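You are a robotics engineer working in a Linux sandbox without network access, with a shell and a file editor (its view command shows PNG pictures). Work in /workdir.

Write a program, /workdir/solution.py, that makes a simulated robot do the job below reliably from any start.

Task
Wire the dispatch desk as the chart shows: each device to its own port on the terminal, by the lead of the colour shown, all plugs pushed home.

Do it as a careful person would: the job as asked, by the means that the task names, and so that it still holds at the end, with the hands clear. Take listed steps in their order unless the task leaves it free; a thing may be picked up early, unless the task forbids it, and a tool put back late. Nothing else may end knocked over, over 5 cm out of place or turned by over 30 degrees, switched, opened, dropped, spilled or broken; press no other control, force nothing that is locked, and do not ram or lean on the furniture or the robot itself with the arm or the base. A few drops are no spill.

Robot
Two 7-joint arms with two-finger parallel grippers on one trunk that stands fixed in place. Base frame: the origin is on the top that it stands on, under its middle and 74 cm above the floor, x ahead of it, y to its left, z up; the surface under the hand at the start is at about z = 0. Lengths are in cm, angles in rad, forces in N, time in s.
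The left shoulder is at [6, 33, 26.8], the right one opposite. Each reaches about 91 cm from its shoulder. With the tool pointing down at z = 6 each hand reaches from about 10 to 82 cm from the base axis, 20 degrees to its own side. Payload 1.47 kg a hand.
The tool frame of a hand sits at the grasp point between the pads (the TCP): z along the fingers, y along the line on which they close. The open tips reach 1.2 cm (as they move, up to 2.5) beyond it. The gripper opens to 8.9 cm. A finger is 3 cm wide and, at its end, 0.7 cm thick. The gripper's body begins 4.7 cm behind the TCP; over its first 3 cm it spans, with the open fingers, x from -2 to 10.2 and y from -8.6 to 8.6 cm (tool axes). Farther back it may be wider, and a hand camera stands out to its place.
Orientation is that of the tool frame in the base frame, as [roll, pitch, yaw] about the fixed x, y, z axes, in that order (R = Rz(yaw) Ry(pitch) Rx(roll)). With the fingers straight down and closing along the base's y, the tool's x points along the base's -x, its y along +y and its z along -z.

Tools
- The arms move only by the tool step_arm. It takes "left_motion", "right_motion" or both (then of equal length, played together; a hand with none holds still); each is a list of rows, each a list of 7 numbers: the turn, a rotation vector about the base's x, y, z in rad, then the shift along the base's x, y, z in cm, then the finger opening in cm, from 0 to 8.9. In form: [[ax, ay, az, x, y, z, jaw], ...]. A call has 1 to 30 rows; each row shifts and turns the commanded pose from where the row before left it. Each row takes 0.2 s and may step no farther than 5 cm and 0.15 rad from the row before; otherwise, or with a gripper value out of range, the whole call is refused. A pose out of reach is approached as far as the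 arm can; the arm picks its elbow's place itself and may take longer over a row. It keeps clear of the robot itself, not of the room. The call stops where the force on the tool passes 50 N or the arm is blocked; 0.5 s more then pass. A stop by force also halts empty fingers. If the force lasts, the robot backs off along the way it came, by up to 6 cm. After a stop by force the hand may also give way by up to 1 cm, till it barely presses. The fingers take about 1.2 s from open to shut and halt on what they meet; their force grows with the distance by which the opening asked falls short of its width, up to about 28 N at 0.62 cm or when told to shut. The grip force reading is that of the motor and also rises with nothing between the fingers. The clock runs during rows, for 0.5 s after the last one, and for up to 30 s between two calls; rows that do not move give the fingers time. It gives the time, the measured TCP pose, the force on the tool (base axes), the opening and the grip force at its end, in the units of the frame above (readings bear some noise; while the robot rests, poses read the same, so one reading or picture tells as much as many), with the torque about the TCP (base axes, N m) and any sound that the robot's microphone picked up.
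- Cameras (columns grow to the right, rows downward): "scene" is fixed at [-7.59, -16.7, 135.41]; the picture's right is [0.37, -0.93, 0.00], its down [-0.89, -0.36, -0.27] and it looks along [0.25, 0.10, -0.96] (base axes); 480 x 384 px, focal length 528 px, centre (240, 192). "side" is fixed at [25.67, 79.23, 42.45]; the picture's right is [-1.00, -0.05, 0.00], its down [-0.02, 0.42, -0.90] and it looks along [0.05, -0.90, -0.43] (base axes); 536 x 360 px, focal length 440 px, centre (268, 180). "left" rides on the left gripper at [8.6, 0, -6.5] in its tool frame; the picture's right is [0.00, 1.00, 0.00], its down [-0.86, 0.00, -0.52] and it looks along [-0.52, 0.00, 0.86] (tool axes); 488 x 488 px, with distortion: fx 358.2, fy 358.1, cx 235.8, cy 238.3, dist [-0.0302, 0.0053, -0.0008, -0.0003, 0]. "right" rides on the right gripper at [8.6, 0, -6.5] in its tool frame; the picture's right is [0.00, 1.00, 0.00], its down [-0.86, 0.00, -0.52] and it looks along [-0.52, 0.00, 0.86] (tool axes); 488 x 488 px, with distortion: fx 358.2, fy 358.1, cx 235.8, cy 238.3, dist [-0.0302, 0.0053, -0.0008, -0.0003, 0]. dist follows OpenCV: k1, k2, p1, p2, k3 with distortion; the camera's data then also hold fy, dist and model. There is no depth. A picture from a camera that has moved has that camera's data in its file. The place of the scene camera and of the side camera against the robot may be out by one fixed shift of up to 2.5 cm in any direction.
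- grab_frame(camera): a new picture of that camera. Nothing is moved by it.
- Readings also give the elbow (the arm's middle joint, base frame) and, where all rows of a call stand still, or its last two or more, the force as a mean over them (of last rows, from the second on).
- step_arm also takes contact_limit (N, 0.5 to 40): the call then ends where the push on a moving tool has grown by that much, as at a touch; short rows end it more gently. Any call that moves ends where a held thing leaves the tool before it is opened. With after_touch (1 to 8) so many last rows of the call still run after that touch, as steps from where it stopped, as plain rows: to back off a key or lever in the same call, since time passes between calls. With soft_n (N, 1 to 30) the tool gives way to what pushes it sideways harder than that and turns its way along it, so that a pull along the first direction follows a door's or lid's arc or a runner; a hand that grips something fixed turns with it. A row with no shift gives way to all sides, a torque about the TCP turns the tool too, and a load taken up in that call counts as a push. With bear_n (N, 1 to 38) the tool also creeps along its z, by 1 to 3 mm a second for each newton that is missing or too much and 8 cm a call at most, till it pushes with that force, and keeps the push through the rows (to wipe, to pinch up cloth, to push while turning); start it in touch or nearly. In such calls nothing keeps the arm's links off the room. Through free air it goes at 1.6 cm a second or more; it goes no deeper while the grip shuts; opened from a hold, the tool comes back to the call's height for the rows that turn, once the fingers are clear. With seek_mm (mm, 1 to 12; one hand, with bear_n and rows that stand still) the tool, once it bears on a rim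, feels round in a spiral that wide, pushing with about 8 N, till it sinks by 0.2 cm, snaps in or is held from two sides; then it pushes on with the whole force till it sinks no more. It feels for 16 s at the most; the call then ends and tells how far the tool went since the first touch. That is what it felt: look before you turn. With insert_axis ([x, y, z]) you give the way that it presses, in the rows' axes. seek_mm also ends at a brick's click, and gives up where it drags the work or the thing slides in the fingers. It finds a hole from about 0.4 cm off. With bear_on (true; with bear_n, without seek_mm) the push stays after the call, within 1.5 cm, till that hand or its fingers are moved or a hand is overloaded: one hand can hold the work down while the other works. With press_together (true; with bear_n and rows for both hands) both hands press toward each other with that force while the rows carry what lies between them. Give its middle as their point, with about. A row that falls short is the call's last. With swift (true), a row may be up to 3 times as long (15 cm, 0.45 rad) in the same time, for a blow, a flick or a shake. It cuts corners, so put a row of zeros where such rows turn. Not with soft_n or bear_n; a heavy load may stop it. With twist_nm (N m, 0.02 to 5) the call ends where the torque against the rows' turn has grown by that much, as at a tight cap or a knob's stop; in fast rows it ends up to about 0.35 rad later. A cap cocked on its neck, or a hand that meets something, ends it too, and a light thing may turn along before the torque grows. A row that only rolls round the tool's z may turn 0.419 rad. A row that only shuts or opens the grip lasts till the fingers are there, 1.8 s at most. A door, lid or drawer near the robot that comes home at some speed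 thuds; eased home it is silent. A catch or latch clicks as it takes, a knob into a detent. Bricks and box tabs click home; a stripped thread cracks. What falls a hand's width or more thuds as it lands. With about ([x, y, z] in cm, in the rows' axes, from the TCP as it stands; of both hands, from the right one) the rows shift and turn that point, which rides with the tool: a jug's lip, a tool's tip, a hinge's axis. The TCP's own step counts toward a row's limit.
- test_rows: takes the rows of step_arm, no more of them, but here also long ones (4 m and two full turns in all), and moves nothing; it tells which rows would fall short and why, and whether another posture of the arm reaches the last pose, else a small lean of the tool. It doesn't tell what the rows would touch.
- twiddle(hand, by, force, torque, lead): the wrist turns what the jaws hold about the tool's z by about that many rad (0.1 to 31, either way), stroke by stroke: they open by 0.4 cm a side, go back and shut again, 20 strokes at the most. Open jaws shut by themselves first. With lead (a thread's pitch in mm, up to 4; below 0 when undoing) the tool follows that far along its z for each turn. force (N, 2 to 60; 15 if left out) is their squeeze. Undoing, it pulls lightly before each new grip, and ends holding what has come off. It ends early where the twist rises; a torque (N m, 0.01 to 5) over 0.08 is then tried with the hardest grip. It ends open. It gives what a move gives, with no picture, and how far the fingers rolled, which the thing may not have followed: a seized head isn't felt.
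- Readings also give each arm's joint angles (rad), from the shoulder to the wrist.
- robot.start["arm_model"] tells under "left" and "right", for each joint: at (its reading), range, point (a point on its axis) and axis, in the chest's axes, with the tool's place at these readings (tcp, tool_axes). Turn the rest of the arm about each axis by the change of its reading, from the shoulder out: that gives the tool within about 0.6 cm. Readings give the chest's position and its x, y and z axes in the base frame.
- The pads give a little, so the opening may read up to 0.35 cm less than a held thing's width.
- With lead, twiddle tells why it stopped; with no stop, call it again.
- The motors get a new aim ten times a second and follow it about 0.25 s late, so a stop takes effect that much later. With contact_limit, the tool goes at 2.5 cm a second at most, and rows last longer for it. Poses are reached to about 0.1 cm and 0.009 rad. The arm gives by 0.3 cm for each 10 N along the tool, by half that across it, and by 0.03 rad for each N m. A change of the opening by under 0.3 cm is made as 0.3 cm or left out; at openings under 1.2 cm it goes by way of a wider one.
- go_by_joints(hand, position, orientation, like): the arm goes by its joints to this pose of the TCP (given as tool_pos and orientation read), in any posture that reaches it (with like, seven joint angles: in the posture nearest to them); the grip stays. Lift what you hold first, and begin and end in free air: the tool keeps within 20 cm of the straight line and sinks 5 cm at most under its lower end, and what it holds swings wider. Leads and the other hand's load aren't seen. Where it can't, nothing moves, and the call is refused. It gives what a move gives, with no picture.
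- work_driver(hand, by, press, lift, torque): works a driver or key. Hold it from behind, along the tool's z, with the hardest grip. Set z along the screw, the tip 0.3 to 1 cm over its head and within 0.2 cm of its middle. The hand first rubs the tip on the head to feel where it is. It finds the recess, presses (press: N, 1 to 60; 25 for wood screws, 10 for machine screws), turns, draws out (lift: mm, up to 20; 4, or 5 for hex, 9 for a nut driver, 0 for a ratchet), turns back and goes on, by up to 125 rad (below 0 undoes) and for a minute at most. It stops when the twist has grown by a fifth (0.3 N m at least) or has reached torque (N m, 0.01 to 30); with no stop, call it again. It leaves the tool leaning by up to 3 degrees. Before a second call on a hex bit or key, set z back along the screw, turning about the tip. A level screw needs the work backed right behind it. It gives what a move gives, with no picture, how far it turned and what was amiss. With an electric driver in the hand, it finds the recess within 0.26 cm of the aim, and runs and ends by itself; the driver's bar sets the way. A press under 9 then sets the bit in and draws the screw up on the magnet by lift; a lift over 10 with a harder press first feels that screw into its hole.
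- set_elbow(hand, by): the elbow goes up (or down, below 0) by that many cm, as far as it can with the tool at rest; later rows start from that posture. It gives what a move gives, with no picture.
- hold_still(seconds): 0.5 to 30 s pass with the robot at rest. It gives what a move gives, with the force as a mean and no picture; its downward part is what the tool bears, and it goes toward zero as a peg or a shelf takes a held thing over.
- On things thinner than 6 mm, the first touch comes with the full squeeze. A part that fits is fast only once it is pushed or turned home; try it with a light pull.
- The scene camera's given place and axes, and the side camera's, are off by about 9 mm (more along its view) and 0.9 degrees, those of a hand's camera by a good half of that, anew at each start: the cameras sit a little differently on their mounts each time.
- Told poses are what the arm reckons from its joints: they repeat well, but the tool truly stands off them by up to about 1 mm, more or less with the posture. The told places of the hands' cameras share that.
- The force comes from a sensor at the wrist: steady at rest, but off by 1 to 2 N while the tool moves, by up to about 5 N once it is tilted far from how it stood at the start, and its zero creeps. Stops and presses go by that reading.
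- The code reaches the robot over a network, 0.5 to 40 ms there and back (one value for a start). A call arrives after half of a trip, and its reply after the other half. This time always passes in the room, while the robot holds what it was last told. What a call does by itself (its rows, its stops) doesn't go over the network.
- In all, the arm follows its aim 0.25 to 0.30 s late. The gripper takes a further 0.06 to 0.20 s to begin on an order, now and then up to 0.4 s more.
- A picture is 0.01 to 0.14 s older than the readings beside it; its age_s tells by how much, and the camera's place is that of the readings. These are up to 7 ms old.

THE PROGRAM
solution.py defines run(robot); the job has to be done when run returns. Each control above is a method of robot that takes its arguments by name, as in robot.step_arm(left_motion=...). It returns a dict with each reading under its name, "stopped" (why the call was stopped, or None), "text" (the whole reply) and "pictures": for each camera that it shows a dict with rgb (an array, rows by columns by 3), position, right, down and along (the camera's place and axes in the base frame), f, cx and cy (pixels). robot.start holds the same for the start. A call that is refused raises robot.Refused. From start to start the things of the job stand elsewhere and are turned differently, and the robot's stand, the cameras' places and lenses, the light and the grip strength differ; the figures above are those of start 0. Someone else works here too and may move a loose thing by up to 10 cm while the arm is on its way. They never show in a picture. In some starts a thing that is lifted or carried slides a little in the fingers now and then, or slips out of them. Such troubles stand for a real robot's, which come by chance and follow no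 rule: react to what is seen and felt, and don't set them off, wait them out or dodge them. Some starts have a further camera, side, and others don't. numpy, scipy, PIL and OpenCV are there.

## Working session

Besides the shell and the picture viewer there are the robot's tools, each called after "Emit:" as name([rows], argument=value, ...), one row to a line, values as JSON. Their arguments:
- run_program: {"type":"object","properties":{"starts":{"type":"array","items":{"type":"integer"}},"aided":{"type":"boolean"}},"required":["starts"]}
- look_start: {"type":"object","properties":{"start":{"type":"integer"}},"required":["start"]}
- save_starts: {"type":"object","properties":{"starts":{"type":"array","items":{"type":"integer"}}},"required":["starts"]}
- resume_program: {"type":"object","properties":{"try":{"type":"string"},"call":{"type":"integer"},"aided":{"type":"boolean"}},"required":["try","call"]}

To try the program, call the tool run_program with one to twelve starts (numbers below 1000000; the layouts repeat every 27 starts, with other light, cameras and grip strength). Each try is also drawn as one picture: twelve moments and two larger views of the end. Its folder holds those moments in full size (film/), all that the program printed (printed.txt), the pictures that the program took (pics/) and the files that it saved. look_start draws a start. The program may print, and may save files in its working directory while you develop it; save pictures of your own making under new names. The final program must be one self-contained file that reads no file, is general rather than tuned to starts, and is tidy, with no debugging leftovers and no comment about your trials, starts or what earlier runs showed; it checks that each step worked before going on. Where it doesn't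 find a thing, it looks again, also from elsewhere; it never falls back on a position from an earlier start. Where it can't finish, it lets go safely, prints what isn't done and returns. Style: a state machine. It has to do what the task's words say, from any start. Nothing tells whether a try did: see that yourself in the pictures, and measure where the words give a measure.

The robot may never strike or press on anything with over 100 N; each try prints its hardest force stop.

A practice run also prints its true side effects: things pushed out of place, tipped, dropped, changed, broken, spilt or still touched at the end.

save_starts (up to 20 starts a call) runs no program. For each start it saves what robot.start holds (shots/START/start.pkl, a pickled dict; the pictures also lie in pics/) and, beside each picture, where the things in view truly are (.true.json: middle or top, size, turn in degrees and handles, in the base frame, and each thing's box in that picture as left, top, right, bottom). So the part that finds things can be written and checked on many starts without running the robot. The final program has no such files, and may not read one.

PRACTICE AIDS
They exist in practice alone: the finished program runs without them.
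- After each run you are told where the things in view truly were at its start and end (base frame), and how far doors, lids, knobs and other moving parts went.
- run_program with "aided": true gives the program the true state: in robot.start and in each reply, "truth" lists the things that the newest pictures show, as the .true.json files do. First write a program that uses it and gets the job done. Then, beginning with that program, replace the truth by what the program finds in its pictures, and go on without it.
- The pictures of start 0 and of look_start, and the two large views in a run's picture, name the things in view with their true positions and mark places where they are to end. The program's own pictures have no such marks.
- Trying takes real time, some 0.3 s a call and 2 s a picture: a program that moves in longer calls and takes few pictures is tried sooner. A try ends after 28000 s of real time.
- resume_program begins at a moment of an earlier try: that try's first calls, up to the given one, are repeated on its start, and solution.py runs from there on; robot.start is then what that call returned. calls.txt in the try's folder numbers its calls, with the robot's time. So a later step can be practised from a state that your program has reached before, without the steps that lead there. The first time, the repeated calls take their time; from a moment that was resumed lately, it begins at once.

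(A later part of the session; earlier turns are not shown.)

```bash
cd /workdir && wc -l src/*.py dev/*.py && cat src/a_head.py src/b_view.py src/c_rig.py
```

```text
    78 src/a_head.py
   143 src/b_view.py
   140 src/c_rig.py
   115 src/d_sockets.py
   370 src/e_leads.py
   102 src/f_model.py
   244 src/g_plan.py
   325 src/h_job.py
    75 dev/ba.py
    92 dev/base.py
     4 dev/build.py
    34 dev/data.py
     8 dev/ed.py
    23 dev/finger.py
    53 dev/finger2.py
    41 dev/geo.py
    22 dev/ld.py
    11 dev/mk_lay.py
    15 dev/mont.py
    24 dev/seq.py
    29 dev/t_ba.py
    21 dev/t_cal.py
    29 dev/t_hand.py
    29 dev/t_hand2.py
    19 dev/t_leads.py
    42 dev/t_plan.py
    26 dev/t_refit.py
    22 dev/t_rod.py
    22 dev/x_collect.py
    34 dev/x_exp.py
    36 dev/x_log.py
    47 dev/x_run.py
  2275 total
"""Wire the dispatch desk as its chart shows.

Lengths are in cm, angles in rad unless a name says degrees, forces in N. The base frame has x
ahead, y to the left and z up; the desk top is z = 0. A plug's heading is the direction in which
its nose points; the sockets face the robot, so a plug goes in at heading 0.
"""
from dataclasses import dataclass, field
from enum import Enum

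import cv2
import numpy as np
from scipy import ndimage, sparse
from scipy.optimize import least_squares
from scipy.sparse.csgraph import dijkstra
from scipy.spatial import cKDTree
from scipy.spatial.transform import Rotation

HANDS = ("left", "right")
SIDE = {"left": 1, "right": -1}
OTHER = {"left": "right", "right": "left"}
COLOURS = ("red", "yellow", "green", "blue", "white")
UP = np.array([0.0, 0.0, 1.0])

# The parts, as built.
BODY_HALF = np.array([1.5, 0.822, 0.8])   # plug body: along its axis, across, up
BODY_ROUNDING = 0.2
BOOT_END = 2.5                            # from the body's middle back to where the cable begins
CABLE_RADIUS = 0.2
SOCKET_SIZE = {"slot": (1.35, 0.6), "round": (0.7, 0.7), "jack": (1.32, 0.92)}
NOSE_LENGTH = {"slot": 0.9, "round": 1.0, "jack": 1.3}
PORT_PITCH = 3.6
SAG_LENGTH = 9.0                          # a cable that leaves a socket sinks to the desk over about this

# The robot's feet on the desk: middle and radius.
BASE = {"left": np.array([6.0, 33.0]), "right": np.array([6.0, -33.0])}
FEET = ((BASE["left"], 6.4), (BASE["right"], 6.4), (np.zeros(2), 5.0))

# The hand.
CAMERA_PLACE = np.array([8.6, 0.0, -6.5])
CAMERA_AXES = np.array([[0.0, 1.0, 0.0], [-0.85624, 0.0, -0.51658], [-0.51658, 0.0, 0.85624]])
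FINGER_HALF_WIDTH = 1.6
JAW_WIDE = 8.9


def unit(heading):
    return np.array([np.cos(heading), np.sin(heading), 0.0])


def ramp(value, low, high):
    """0 at low, 1 at high, straight between and level beyond."""
    return np.clip((value - low) / (high - low), 0, 1)


def flat_unit(heading):
    return np.stack([np.cos(heading), np.sin(heading)], -1)


def wrap(angle):
    return (angle + np.pi) % (2 * np.pi) - np.pi


def spin(axis, angle):
    return Rotation.from_euler(axis, angle).as_matrix()


def tool_axes(heading, lean=0.0, roll=0.0):
    """Tool pointing down with its camera behind it; lean swings the fingers toward the heading."""
    return spin("z", heading) @ spin("x", roll) @ spin("y", -lean) @ np.diag([-1.0, 1.0, -1.0])


def tip_reach(opening):
    """How far the finger tips stand beyond the TCP; the fingers swing on links 5.5 cm long."""
    return np.sqrt(5.5 ** 2 - (opening / 2 - 0.9) ** 2) - 3.13


def sample(image, uv, order=1):
    return ndimage.map_coordinates(image, [uv[..., 1], uv[..., 0]], order=order, mode="nearest")


# ------------------------------------------------------------------------------------ cameras

class View:
    """A picture of a hand camera, with the camera's true mounting applied to its told pose."""

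    def __init__(self, picture, mount, opening):
        self.rgb = np.asarray(picture["rgb"])
        self.opening = opening
        self.focal = np.array([picture["f"], picture.get("fy", picture["f"])], float)
        self.centre = np.array([picture["cx"], picture["cy"]], float)
        self.dist = np.array(picture.get("dist", np.zeros(5)), float)
        told = np.array([picture["right"], picture["down"], picture["along"]], float)
        self.tool_axes = Rotation.from_matrix(told.T @ CAMERA_AXES).as_matrix()
        self.tool_place = np.array(picture["position"], float) - self.tool_axes @ CAMERA_PLACE
        self.set_mount(mount)

    def set_mount(self, mount):
        """mount: shift and rotation vector of the camera against its told pose, in its own axes."""
        self.place = self.from_tool(CAMERA_PLACE + mount[:3] @ CAMERA_AXES)
        self.axes = Rotation.from_rotvec(mount[3:6]).as_matrix().T @ CAMERA_AXES @ self.tool_axes.T

    def from_tool(self, points):
        return self.tool_place + points @ self.tool_axes.T

    def project(self, points):
        local = (points - self.place) @ self.axes.T
        depth = np.maximum(local[..., 2], 1e-3)
        x, y = np.clip(local[..., 0] / depth, -1.5, 1.5), np.clip(local[..., 1] / depth, -1.5, 1.5)
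        k1, k2, p1, p2, k3 = self.dist
        r2 = x * x + y * y
        gain = 1 + r2 * (k1 + r2 * (k2 + r2 * k3))
        bent = np.stack([x * gain + 2 * p1 * x * y + p2 * (r2 + 2 * x * x),
                         y * gain + 2 * p2 * x * y + p1 * (r2 + 2 * y * y)], -1)
        return bent * self.focal + self.centre

    def rays(self, uv):
        matrix = np.array([[self.focal[0], 0, self.centre[0]], [0, self.focal[1], self.centre[1]], [0, 0, 1]])
        flat = cv2.undistortPoints(np.asarray(uv, float).reshape(-1, 1, 2), matrix, self.dist)[:, 0]
        return (np.c_[flat, np.ones(len(flat))] @ self.axes).reshape(np.shape(uv)[:-1] + (3,))

    def onto_plane(self, uv, axis, level):
        rays = self.rays(uv)
        return self.place + rays * ((level - self.place[axis]) / rays[..., axis])[..., None]

    def warp(self, image, points):
        uv = self.project(points).astype(np.float32)
        return cv2.remap(image, uv[..., 0], uv[..., 1], cv2.INTER_LINEAR)

    def clear_of_fingers(self, margin=0.15):
        """Mask of the pixels that the hand's own fingers don't cover."""
        mask = np.ones(self.rgb.shape[:2], np.uint8)
        blocks = (((-1.6, 1.6), (0.0, 0.72), (-4.0, 0.0)), ((-0.8, 0.8), (0.7, 1.45), (-4.0, -0.8)),
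                  ((-1.7, 1.7), (0.4, 2.1), (-5.2, -3.5)), ((-1.7, 1.7), (1.0, 4.5), (-7.5, -5.0)))
        for sign in (1, -1):
            for spans in blocks:
                grown = [(low - margin, high + margin) for low, high in spans]
                corners = np.stack(np.meshgrid(*grown), -1).reshape(-1, 3)
                corners = (corners + [0, self.opening / 2, tip_reach(self.opening)]) * [1, sign, 1]
                outline = cv2.convexHull(self.project(self.from_tool(corners)).astype(np.int32))
                cv2.fillConvexPoly(mask, outline, 0)
        mask[:2], mask[-2:], mask[:, :2], mask[:, -2:] = 0, 0, 0, 0
        return mask


def edge_offsets(strength, spots):
    """Where each row of strength peaks, to a fraction of the spacing of spots, and how high."""
    rows = np.arange(len(strength))
    best = np.clip(strength.argmax(1), 1, len(spots) - 2)
    before, peak, after = (strength[rows, best + k] for k in (-1, 0, 1))
    shift = np.clip(0.5 * (before - after) / np.minimum(before - 2 * peak + after, -1e-9), -1, 1)
    inner = (peak >= before) & (peak >= after)
    return spots[best] + shift * (spots[1] - spots[0]), peak * inner


# Outline edges of one finger, from the middle of its pad's tip: ends and outward direction.
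FINGER_EDGES = (((1.498, 0.30, 0.018), (1.498, 0.58, 0.018), (0, 0, 1)),
                ((-1.1, 0.0, 0.026), (1.0, 0.0, 0.026), (0, -1, 1)),
                ((-1.469, 0.007, -3.2), (-1.469, 0.007, -0.35), (0, -1, 0)),
                ((1.588, 0.689, -1.1), (1.588, 0.689, -0.35), (0, 1, 0)))


def finger_outline(view, opening):
    """Points on the fingers' outline in the picture, with their outward normals."""
    points, along, outward = [], [], []
    for sign in (1, -1):
        mirror = np.array([1, sign, 1])
        for start, end, normal in FINGER_EDGES:
            count = max(6, int(np.linalg.norm(np.subtract(end, start)) / 0.15))
            points.append((np.linspace(start, end, count) + [0, opening / 2, tip_reach(opening)]) * mirror)
            along.append(np.tile(np.subtract(end, start) * mirror, (count, 1)))
            outward.append(np.tile(normal * mirror, (count, 1)))
    points, along, outward = np.vstack(points), np.vstack(along), np.vstack(outward)
    uv = view.project(view.from_tool(points))
    tangent = view.project(view.from_tool(points + 0.01 * along)) - uv
    normals = np.c_[-tangent[:, 1], tangent[:, 0]] / np.linalg.norm(tangent, axis=1, keepdims=True)
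    normals *= np.sign(np.sum(normals * (view.project(view.from_tool(points + 0.01 * outward)) - uv), 1))[:, None]
    return points, uv, normals


def calibrate_mount(views):
    """Find how a hand's camera sits on its mount from the outline of the hand's black fingers."""
    greys = [view.rgb.astype(np.float32).mean(2) for view in views]
    steps = np.arange(-1.8, 1.81, 0.12)
    shifts = np.stack(np.meshgrid(steps, steps, steps), -1).reshape(-1, 3)
    score = np.zeros(len(shifts))
    for view, grey in zip(views, greys):
        view.set_mount(np.zeros(6))
        points, _, normals = finger_outline(view, view.opening)
        shade = np.log(cv2.GaussianBlur(grey, (0, 0), 2.0) + 10)
        uv = view.project(view.from_tool(points[::3])[None] - (shifts @ view.axes)[:, None])
        contrast = sample(shade, uv + 4 * normals[::3], 0) - sample(shade, uv - 4 * normals[::3], 0)
        score += np.clip(contrast, -0.3, 0.6).mean(1)
    guess = np.r_[shifts[score.argmax()], np.zeros(3 + len(views))]
    smooth = [cv2.GaussianBlur(grey, (0, 0), 0.8) for grey in greys]

    def outlines(params):
        for view, slack in zip(views, params[6:]):
            view.set_mount(params[:6])
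            yield finger_outline(view, view.opening + slack)[1:]

    for reach in (7, 4, 2.5):
        spots = np.arange(-reach, reach + 0.01, 0.5)
        seen = []
        for grey, (uv, normals) in zip(smooth, outlines(guess)):
            profile = sample(grey, uv[:, None] + spots[:, None] * normals[:, None], 3)
            offsets, peaks = edge_offsets(np.gradient(profile, axis=1), spots)
            good = (peaks > 3) & (uv.min(1) > reach) & (uv.max(1) < len(grey) - reach)
            seen.append((uv + offsets[:, None] * normals, normals, good))

        def misfit(params):
            gaps = np.concatenate([np.sum((uv - found) * normals, 1)[good]
                                   for (uv, _), (found, normals, good) in zip(outlines(params), seen)])
            robust = np.sign(gaps) * np.sqrt(np.log1p((gaps / (0.12 * reach)) ** 2))
            return np.r_[robust / 2, params[:3] / 0.6, params[3:6] / 0.005, params[6:] / 0.03]

        fit = least_squares(misfit, guess, x_scale=np.r_[[0.1] * 3, [0.005] * 3, [0.03] * len(views)])
        guess = fit.x
    for view in views:
        view.set_mount(guess[:6])
    total = sum(len(good) for _, _, good in seen)
    return guess[:6], np.sum(np.abs(fit.fun[:-len(guess)]) < 0.5) / total



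# --------------------------------------------------------------------------------------- arms

TRAVEL_HEIGHT = 25.0


def pose(place, heading, lean=0.0, roll=0.0):
    """A pose of a tool as one vector: x, y, z, heading, lean, roll."""
    return np.r_[place, heading, lean, roll]


def moved(start, x=0.0, y=0.0, z=0.0):
    return start + [x, y, z, 0, 0, 0]


def raised(start):
    return moved(start, z=max(0.0, TRAVEL_HEIGHT - start[2]))


class Rig:
    """The two arms: keeps track of what they were told, moves them and takes their pictures."""

    def __init__(self, robot):
        self.robot = robot
        self.reading = robot.start
        self.aim = {hand: np.zeros(6) for hand in HANDS}
        self.aim = {hand: self.measured(hand) for hand in HANDS}
        self.jaw = {hand: min(self.opening(hand), JAW_WIDE) for hand in HANDS}
        self.mount = {hand: np.zeros(6) for hand in HANDS}
        self.heard = ""

    def measured(self, hand):
        axes = Rotation.from_euler("xyz", self.reading[hand + "_orientation"]).as_matrix()
        heading, roll, dip = Rotation.from_matrix(axes @ tool_axes(0.0).T).as_euler("ZXY")
        near = self.aim[hand][3]
        return pose(self.reading[hand + "_tool_pos"], near + wrap(heading - near), -dip, roll)

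    def opening(self, hand):
        return self.reading[hand + "_gripper_width"]

    def force(self, hand):
        return np.array(self.reading[hand + "_ft_force"], float)

    def look(self, hand):
        picture = self.robot.grab_frame(camera=hand)["pictures"][hand]
        return View(picture, self.mount[hand], self.opening(hand))

    def steps(self, hand, path, stride, turn):
        """The poses along a path from the hand's aim, at most stride and turn apart."""
        poses = [self.aim[hand]]
        for goal in path:
            gap = goal - poses[-1]
            count = max(np.linalg.norm(gap[:3]) / stride, np.abs(gap[3:]).sum() / turn, 1)
            poses.extend(np.linspace(poses[-1], goal, int(np.ceil(count)) + 1)[1:])
        return poses

    def rows(self, hand, poses):
        rows = []
        for before, after in zip(poses, poses[1:]):
            turn = Rotation.from_matrix(tool_axes(*after[3:]) @ tool_axes(*before[3:]).T).as_rotvec()
            rows.append([*turn.tolist(), *(after - before)[:3].tolist(), float(self.jaw[hand])])
        return rows

    def arc(self, hand, goal):
        """A path to the goal that keeps its distance from the arm's own foot."""
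        ends = np.array([self.aim[hand], goal])
        offsets = ends[:, :2] - BASE[hand]
        bearings, radii = np.arctan2(offsets[:, 1], offsets[:, 0]), np.linalg.norm(offsets, axis=1)
        path = np.linspace(*ends, 8)
        path[:, :2] = BASE[hand] + np.linspace(*radii, 8)[:, None] * flat_unit(np.linspace(*bearings, 8))
        return path[1:]

    def travel(self, hand, goal):
        """Rise, then go to the goal at travelling height or more, with the elbow up. False if it fails."""
        if self.aim[hand][2] < TRAVEL_HEIGHT - 1:
            self.move({hand: [raised(self.aim[hand])]})
        goal = raised(goal)
        bearing = np.arctan2(*(goal[:2] - BASE[hand])[::-1])
        twist = np.clip(SIDE[hand] * (goal[3] - bearing) - np.pi, -2.9, 2.9)
        try:
            self.reading = self.robot.go_by_joints(
                hand=hand, position=goal[:3].tolist(), like=[-SIDE[hand] * bearing, -0.2, 0.0, 2.3, 0.0, 1.0, twist],
                orientation=Rotation.from_matrix(tool_axes(*goal[3:])).as_euler("xyz").tolist())
        except self.robot.Refused:
            path = self.arc(hand, goal)
            return self.reaches(hand, path) and not self.move({hand: path})
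        self.heard += self.reading["text"]
        self.aim[hand] = goal
        self.settle(hand, self.reading["stopped"])
        return not self.reading["stopped"]

    def park(self, hand):
        goal = pose([22.0, SIDE[hand] * 52.0, 38.0], SIDE[hand] * np.radians(70))
        if np.abs(goal - self.aim[hand]).max() > 0.5:
            self.travel(hand, goal)

    def settle(self, hand, stopped):
        """Take the measured pose for the aim where the two have parted."""
        gap = np.abs(self.measured(hand) - self.aim[hand])
        if stopped or (np.linalg.norm(self.force(hand)) < 5 and (gap[:3].max() > 0.22 or gap[3:].max() > 0.02)):
            self.aim[hand] = self.measured(hand)

    def reaches(self, hand, path):
        """Whether the arm can follow the whole path from where it stands."""
        poses = next(poses for stride in (5, 8, 12, 20, 400)
                     if len(poses := self.steps(hand, path, stride, stride / 20)) <= 31)
        rows = self.rows(hand, poses)
        try:
            return "short" not in self.robot.test_rows(**{hand + "_motion": rows})["text"]
        except self.robot.Refused:
            return False

    def move(self, paths, stride=4.5, **options):
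        """Play a path of poses for one hand or both; returns why it was stopped, or None."""
        poses = {hand: self.steps(hand, path, stride, 0.13) for hand, path in paths.items()}
        length = max(len(steps) for steps in poses.values())
        for steps in poses.values():
            steps.extend([steps[-1]] * (length - len(steps)))
        for first in range(0, length - 1, 30):
            parts = {hand: steps[first:first + 31] for hand, steps in poses.items()}
            motions = {hand + "_motion": self.rows(hand, part) for hand, part in parts.items()}
            self.reading = self.robot.step_arm(**motions, **options)
            self.heard += self.reading["text"]
            stopped = self.reading["stopped"]
            if "out of reach" in self.reading["text"] or "would meet" in self.reading["text"]:
                stopped = stopped or "out of reach"
            for hand, part in parts.items():
                self.aim[hand] = part[-1]
                self.settle(hand, stopped or "bear_n" in options)
            if stopped:
                return stopped
        return None

    def wait(self, hand, rows, **options):
        return self.move({hand: [self.aim[hand]] * rows}, **options)

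    def set_jaw(self, hand, opening):
        self.jaw[hand] = opening
        return self.wait(hand, 1)
```

```bash
cd /workdir && cat src/h_job.py
```

```text
# ------------------------------------------------------------------------------ state machine

HOVER = 7.0              # height above a grip from which it is checked by eye
MOVE_LIMIT = 60


class State(Enum):
    SURVEY = "survey"        # find the sockets
    CHART = "chart"          # read which colour goes where
    LOOK = "look"            # find the leads
    PLAN = "plan"            # choose the next grip and carry
    APPROACH = "approach"    # go there and check it from close by
    GRIP = "grip"
    CARRY = "carry"
    PUT_DOWN = "put_down"
    AIM = "aim"              # see how the plug sits in the fingers and line it up
    INSERT = "insert"
    RELEASE = "release"
    CHECK = "check"          # look at plugs that should be home
    PRESS = "press"          # push a plug home from behind
    DONE = "done"
    GIVE_UP = "give_up"


def outward(y):
    """A heading that keeps the wrist at ease when a hand stands far out to its side."""
    return np.sign(y) * np.radians(0.85) * max(0.0, abs(y) - BASE["left"][1])


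class Job:
    def __init__(self, robot):
        self.rig = Rig(robot)
        self.row = None
        self.leads = []
        self.move = None
        self.held = None
        self.moves_made = 0
        self.setbacks = []
        self.doubtful = []
        self.rounds = dict.fromkeys(State, 0)
        self.fronts = []

    def run(self):
        state = State.SURVEY
        while state not in (State.DONE, State.GIVE_UP):
            state = getattr(self, state.value)()
        getattr(self, state.value)()

    def again(self, state, limit):
        """Count one more round of a state; False once the limit is used up."""
        self.rounds[state] += 1
        return self.rounds[state] < limit

    def setback(self, weight=1.0):
        """Remember that the present move failed, so that others are preferred."""
        self.setbacks.append((self.move, weight))

    def front_pose(self, x, y):
        return pose([x, y, 15.0], outward(y), np.radians(15))

    # -- finding things

    def survey(self):
        rig, attempt = self.rig, self.rounds[State.SURVEY]
        rig.jaw = dict.fromkeys(HANDS, 6.5)
        views = {hand: [] for hand in HANDS}
        for y in np.linspace(54, 6, 5) + (0, 5, -4)[attempt]:
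            goals = {hand: self.front_pose(33.0 - attempt, y - 30 + 30 * SIDE[hand]) for hand in HANDS}
            rig.move({hand: [goal] if views[hand] else rig.route(hand, goal) for hand, goal in goals.items()})
            for hand in HANDS:
                views[hand].append(rig.look(hand))
        for hand in HANDS:
            mount, quality = calibrate_mount(views[hand])
            if quality > 0.5:
                rig.mount[hand] = mount
                self.fronts += views[hand]
        self.row = Row(locate_sockets(self.fronts)) if self.fronts else None
        if self.row and split_row(self.row.sockets):
            return State.CHART
        return State.SURVEY if self.again(State.SURVEY, 3) else State.GIVE_UP

    def chart(self):
        rig, (ports, devices) = self.rig, split_row(self.row.sockets)
        back, aside, height, lean = ((0, 0, 30, 37), (4, 3, 30, 42), (2, -4, 33, 33), (7, 0, 27, 47))[self.rounds[State.CHART]]
        y = ports[len(ports) // 2].place[1] + aside
        hand = "left" if y > -5 else "right"
        rig.jaw[hand] = JAW_WIDE
        rig.park(OTHER[hand])
        rig.travel({hand: pose([self.row.face_x - back, y, height], 0.0, np.radians(lean))})
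        chart = read_chart(rig.look(hand), self.row.face_x)
        if chart and assign_colours(ports, devices, chart):
            return State.LOOK
        return State.CHART if self.again(State.CHART, 4) else State.GIVE_UP

    def look(self):
        rig = self.rig
        if "pop" in rig.heard:
            self.doubtful = [socket for socket in self.row.sockets if socket.filled]
        rig.heard = ""
        if self.doubtful:
            return State.CHECK
        if all(socket.filled for socket in self.row.sockets):
            self.doubtful = list(self.row.sockets)
            return State.CHECK
        back, aside, lean = ((14, 0, -20), (16, 6, -27), (11, -6, -14))[self.rounds[State.LOOK]]
        rig.jaw = dict.fromkeys(HANDS, JAW_WIDE)
        views = []
        for out in (13, 30, 47):
            ys = {hand: self.row.middle + aside + SIDE[hand] * out for hand in HANDS}
            goals = {hand: pose([self.row.face_x - back, y, 27.0], outward(y), np.radians(lean)) for hand, y in ys.items()}
            rig.move({hand: ([goal] if views else rig.route(hand, goal)) + [goal] for hand, goal in goals.items()})
            views += [rig.look(hand) for hand in HANDS]
        desk = DeskMap(views, self.row)
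        found = [desk.find_lead(colour, self.row.of(colour)) for colour in COLOURS]
        self.leads = [lead for lead in found if lead]
        missing = [colour for colour, lead in zip(COLOURS, found)
                   if not lead and not all(socket.filled for socket in self.row.of(colour))]
        if missing and self.again(State.LOOK, 3):
            return State.LOOK
        self.rounds[State.LOOK] = 0
        return State.PLAN

    def plan(self):
        self.moves_made += 1
        moves = Planner(self.row, self.leads).moves() if self.moves_made <= MOVE_LIMIT else []
        for move in moves:
            move.cost += sum(weight * move.likeness(other) for other, weight in self.setbacks)
        refused = []
        for move in sorted(moves, key=lambda move: move.cost):
            if sum(move.likeness(other) > 0.9 and move.hand == other.hand for other in refused) >= 2:
                continue
            self.rig.park(OTHER[move.hand])
            hover = moved(move.grip, z=HOVER)
            last = move.carry[-1]
            ending = moved(last, x=AIM_GAP, z=-LIFT / 2) if move.socket else moved(last, z=-LIFT)
            path = self.rig.route(move.hand, hover) + [move.grip] + move.carry + [ending]
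            if self.rig.reaches(move.hand, path):
                self.move = move
                return State.APPROACH
            refused.append(move)
        return State.GIVE_UP

    # -- taking and carrying

    def approach(self):
        rig, move = self.rig, self.move
        rig.jaw[move.hand] = GRIP_JAW
        hover = moved(move.grip, z=HOVER)
        if rig.move({move.hand: rig.route(move.hand, hover) + [hover]}):
            self.setback()
            return State.LOOK
        view = rig.look(move.hand)
        if move.plug:
            self.held = fit_plug([view], move.lead.colour, move.plug, (0.35, 0.35, 0.1, 0.02, 0.06, 0.08))
            shift = np.r_[(self.held.centre - move.plug.centre)[:2], wrap(self.held.heading - move.plug.heading)]
            there = self.held.quality > 0.45 and np.linalg.norm(shift[:2]) < 1.0
        else:
            shift = cable_offset(view, move.lead.colour, move.spot)
            there = shift is not None
        if not there:
            self.setback(0.4)
            return State.LOOK
        move.spot = move.spot + shift
        return State.GRIP

    def grip(self):
        rig, move, hand = self.rig, self.move, self.move.hand
        rig.move({hand: [moved(move.grip, z=2.5), move.grip]}, stride=0.5, contact_limit=4)
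        short = rig.measured(hand)[2] - move.grip[2]
        if short < (0.6 if move.plug else 0.2):
            if short > 0.15:
                rig.move({hand: [moved(rig.aim[hand], z=0.12)]})
            rig.set_jaw(hand, 0.0)
            rig.wait(hand, 2)
            if self.holding():
                if move.plug:
                    now = rig.measured(hand)
                    axes = tool_axes(*now[3:])
                    self.held = Plug((self.held.centre - now[:3]) @ axes, axes.T @ self.held.axes)
                return State.CARRY
        self.setback()
        return State.RELEASE

    def holding(self):
        width = self.rig.opening(self.move.hand)
        return 1.45 < width < (2.25 if self.move.style.get("roll") else 1.85) if self.move.plug else 0.12 < width < 0.6

    def carry(self):
        rig, move, hand = self.rig, self.move, self.move.hand
        path = [moved(move.grip, z=LIFT), *move.carry[1:]]
        stopped = rig.move({hand: path}, stride=0.5, contact_limit=6)
        if not self.holding():
            self.setback(0.2)
            return State.RELEASE
        if stopped:
            self.setback()
            pull = rig.force(hand)
            rig.move({hand: [moved(rig.aim[hand], *(1.5 * pull / max(np.linalg.norm(pull), 3.0)))]}, stride=0.5)
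            return State.PUT_DOWN
        self.rounds[State.AIM] = 0
        if move.socket:
            return State.AIM
        self.setback(0.3)
        return State.PUT_DOWN

    def put_down(self):
        rig, move, hand = self.rig, self.move, self.move.hand
        low = np.r_[rig.aim[hand][:2], move.grip[2] + 0.15, rig.aim[hand][3], move.grip[4:]]
        low = next((moved(low, x=-back) for back in range(9) if hand_room(moved(low, x=-back), self.row) > 0.4), low)
        rig.move({hand: [np.r_[low[:2], rig.aim[hand][2], low[3:]], low]}, stride=0.5, contact_limit=4)
        return State.RELEASE

    def release(self):
        rig, hand = self.rig, self.move.hand
        rig.set_jaw(hand, GRIP_JAW - 0.2)
        rig.wait(hand, 1)
        rig.move({hand: [moved(rig.aim[hand], z=HOVER)]}, stride=1.2)
        return State.LOOK

    # -- plugging in

    def plug_pose(self, gap):
        """The tool pose that holds the plug level and in line with its socket, its body gap from the device."""
        lean = np.arctan2(self.held.axes[2, 0], -self.held.axes[0, 0])
        centre = self.move.socket.place - [BODY_HALF[0] + gap, 0, 0]
        return pose(centre - tool_axes(0.0, lean) @ self.held.centre, 0.0, lean)

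    def plug_gap(self):
        """How far the held plug's body stands from the device."""
        return self.plug_pose(0.0)[0] - self.rig.measured(self.move.hand)[0]

    def aim(self):
        rig, move, hand = self.rig, self.move, self.move.hand
        rig.move({hand: [self.plug_pose(AIM_GAP)] * 2}, stride=0.5, contact_limit=6)
        if not self.holding():
            return State.RELEASE
        view = rig.look(hand)
        centre = self.held.centre * [1, 0, 1]
        guess = Plug(view.from_tool(centre), view.tool_axes @ tool_axes(0.0, self.plug_pose(0.0)[4]).T)
        seen = fit_plug([view], move.lead.colour, guess, (0.3, 0.02, 0.25, 0.01, 0.08, 0.02))
        self.held = Plug((seen.centre - view.tool_place) @ view.tool_axes * [1, 0, 1], view.tool_axes.T @ seen.axes)
        if seen.quality < 0.35 or not np.radians(4) < self.plug_pose(0.0)[4] < np.radians(28):
            self.setback(0.3)
            return State.PUT_DOWN
        return State.INSERT

    def insert(self):
        rig, socket, hand = self.rig, self.move.socket, self.move.hand
        nose = NOSE_LENGTH[socket.kind]
        rig.move({hand: [self.plug_pose(AIM_GAP - 1.0), self.plug_pose(nose + 0.35)]}, stride=0.5, contact_limit=6)
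        heard = len(rig.heard)
        rig.wait(hand, 5, bear_n=25, seek_mm=5 + 2 * self.rounds[State.AIM], insert_axis=[1, 0, 0])
        if "snap" not in rig.heard[heard:] and self.holding() and self.plug_gap() < nose - 0.3:
            rig.wait(hand, 6, bear_n=38, insert_axis=[1, 0, 0])
        if "snap" in rig.heard[heard:]:
            socket.filled = socket.snapped = True
            return State.RELEASE
        if not self.holding():
            self.setback(0.3)
            return State.RELEASE
        if self.plug_gap() < nose - 0.4:
            socket.filled, socket.snapped = True, False
            self.doubtful.append(socket)
            return State.RELEASE
        rig.move({hand: [moved(rig.aim[hand], x=-2.0)]}, stride=0.5)
        if self.again(State.AIM, 3):
            return State.AIM
        self.setback(0.5)
        return State.PUT_DOWN

    def check(self):
        rig, socket = self.rig, self.doubtful.pop(0)
        y = socket.place[1]
        hand = "left" if y > 0 else "right"
        rig.jaw[hand] = 6.5
        rig.park(OTHER[hand])
        goal = pose([self.row.face_x - 4, y, 16.0], 0.0, 0.0)
        rig.move({hand: ([goal] if abs(rig.aim[hand][2] - goal[2]) < 0.1 else rig.route(hand, goal)) + [goal]})
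        seen = fit_plug([rig.look(hand)], socket.colour, seated_plug(socket), (0.35, 0.1, 0.08, 0.02, 0.05, 0.05))
        gap = seated_plug(socket).centre[0] - seen.centre[0]
        if seen.quality < 0.35:
            socket.filled = socket.snapped = False
        elif (gap > 0.45 or not socket.snapped) and self.again(State.PRESS, 12):
            self.pressing = hand, socket, gap
            return State.PRESS
        if self.doubtful:
            return State.CHECK
        return State.DONE if all(socket.filled for socket in self.row.sockets) else State.LOOK

    def press(self):
        rig, (hand, socket, gap) = self.rig, self.pressing
        behind = socket.place[0] - gap - 2 * BODY_HALF[0] - FINGER_HALF_WIDTH - 0.4
        goal = moved(grip_poses(np.array([behind, socket.place[1], 0.0]), GRIP_LEAN), z=socket.place[2] - BODY_HALF[2])
        rig.jaw[hand] = GRIP_JAW - 0.2
        rig.move({hand: [moved(goal, z=HOVER)]})
        heard = len(rig.heard)
        if not rig.move({hand: [goal]}, stride=0.5, contact_limit=4):
            rig.set_jaw(hand, 1.0)
            rig.wait(hand, 8, bear_n=38, insert_axis=[1, 0, 0])
            rig.move({hand: [moved(rig.aim[hand], x=-0.5)]})
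            rig.set_jaw(hand, GRIP_JAW - 0.2)
        rig.move({hand: [moved(rig.aim[hand], z=HOVER)]}, stride=1.2)
        socket.snapped = "snap" in rig.heard[heard:]
        self.doubtful.insert(0, socket)
        return State.CHECK

    # -- ending

    def done(self):
        self.rig.park(*HANDS)
        print("All plugs are home.")

    def give_up(self):
        self.rig.park(*HANDS)
        if not self.row or not all(socket.colour for socket in self.row.sockets):
            print("Not done: the sockets or the chart could not be made out, so nothing is wired.")
            return
        open_ends = [f"{socket.colour} at y = {socket.place[1]:.0f}" for socket in self.row.sockets if not socket.snapped]
        print("Not done: no plug is home in the sockets for", ", ".join(open_ends))


def run(robot):
    Job(robot).run()
```

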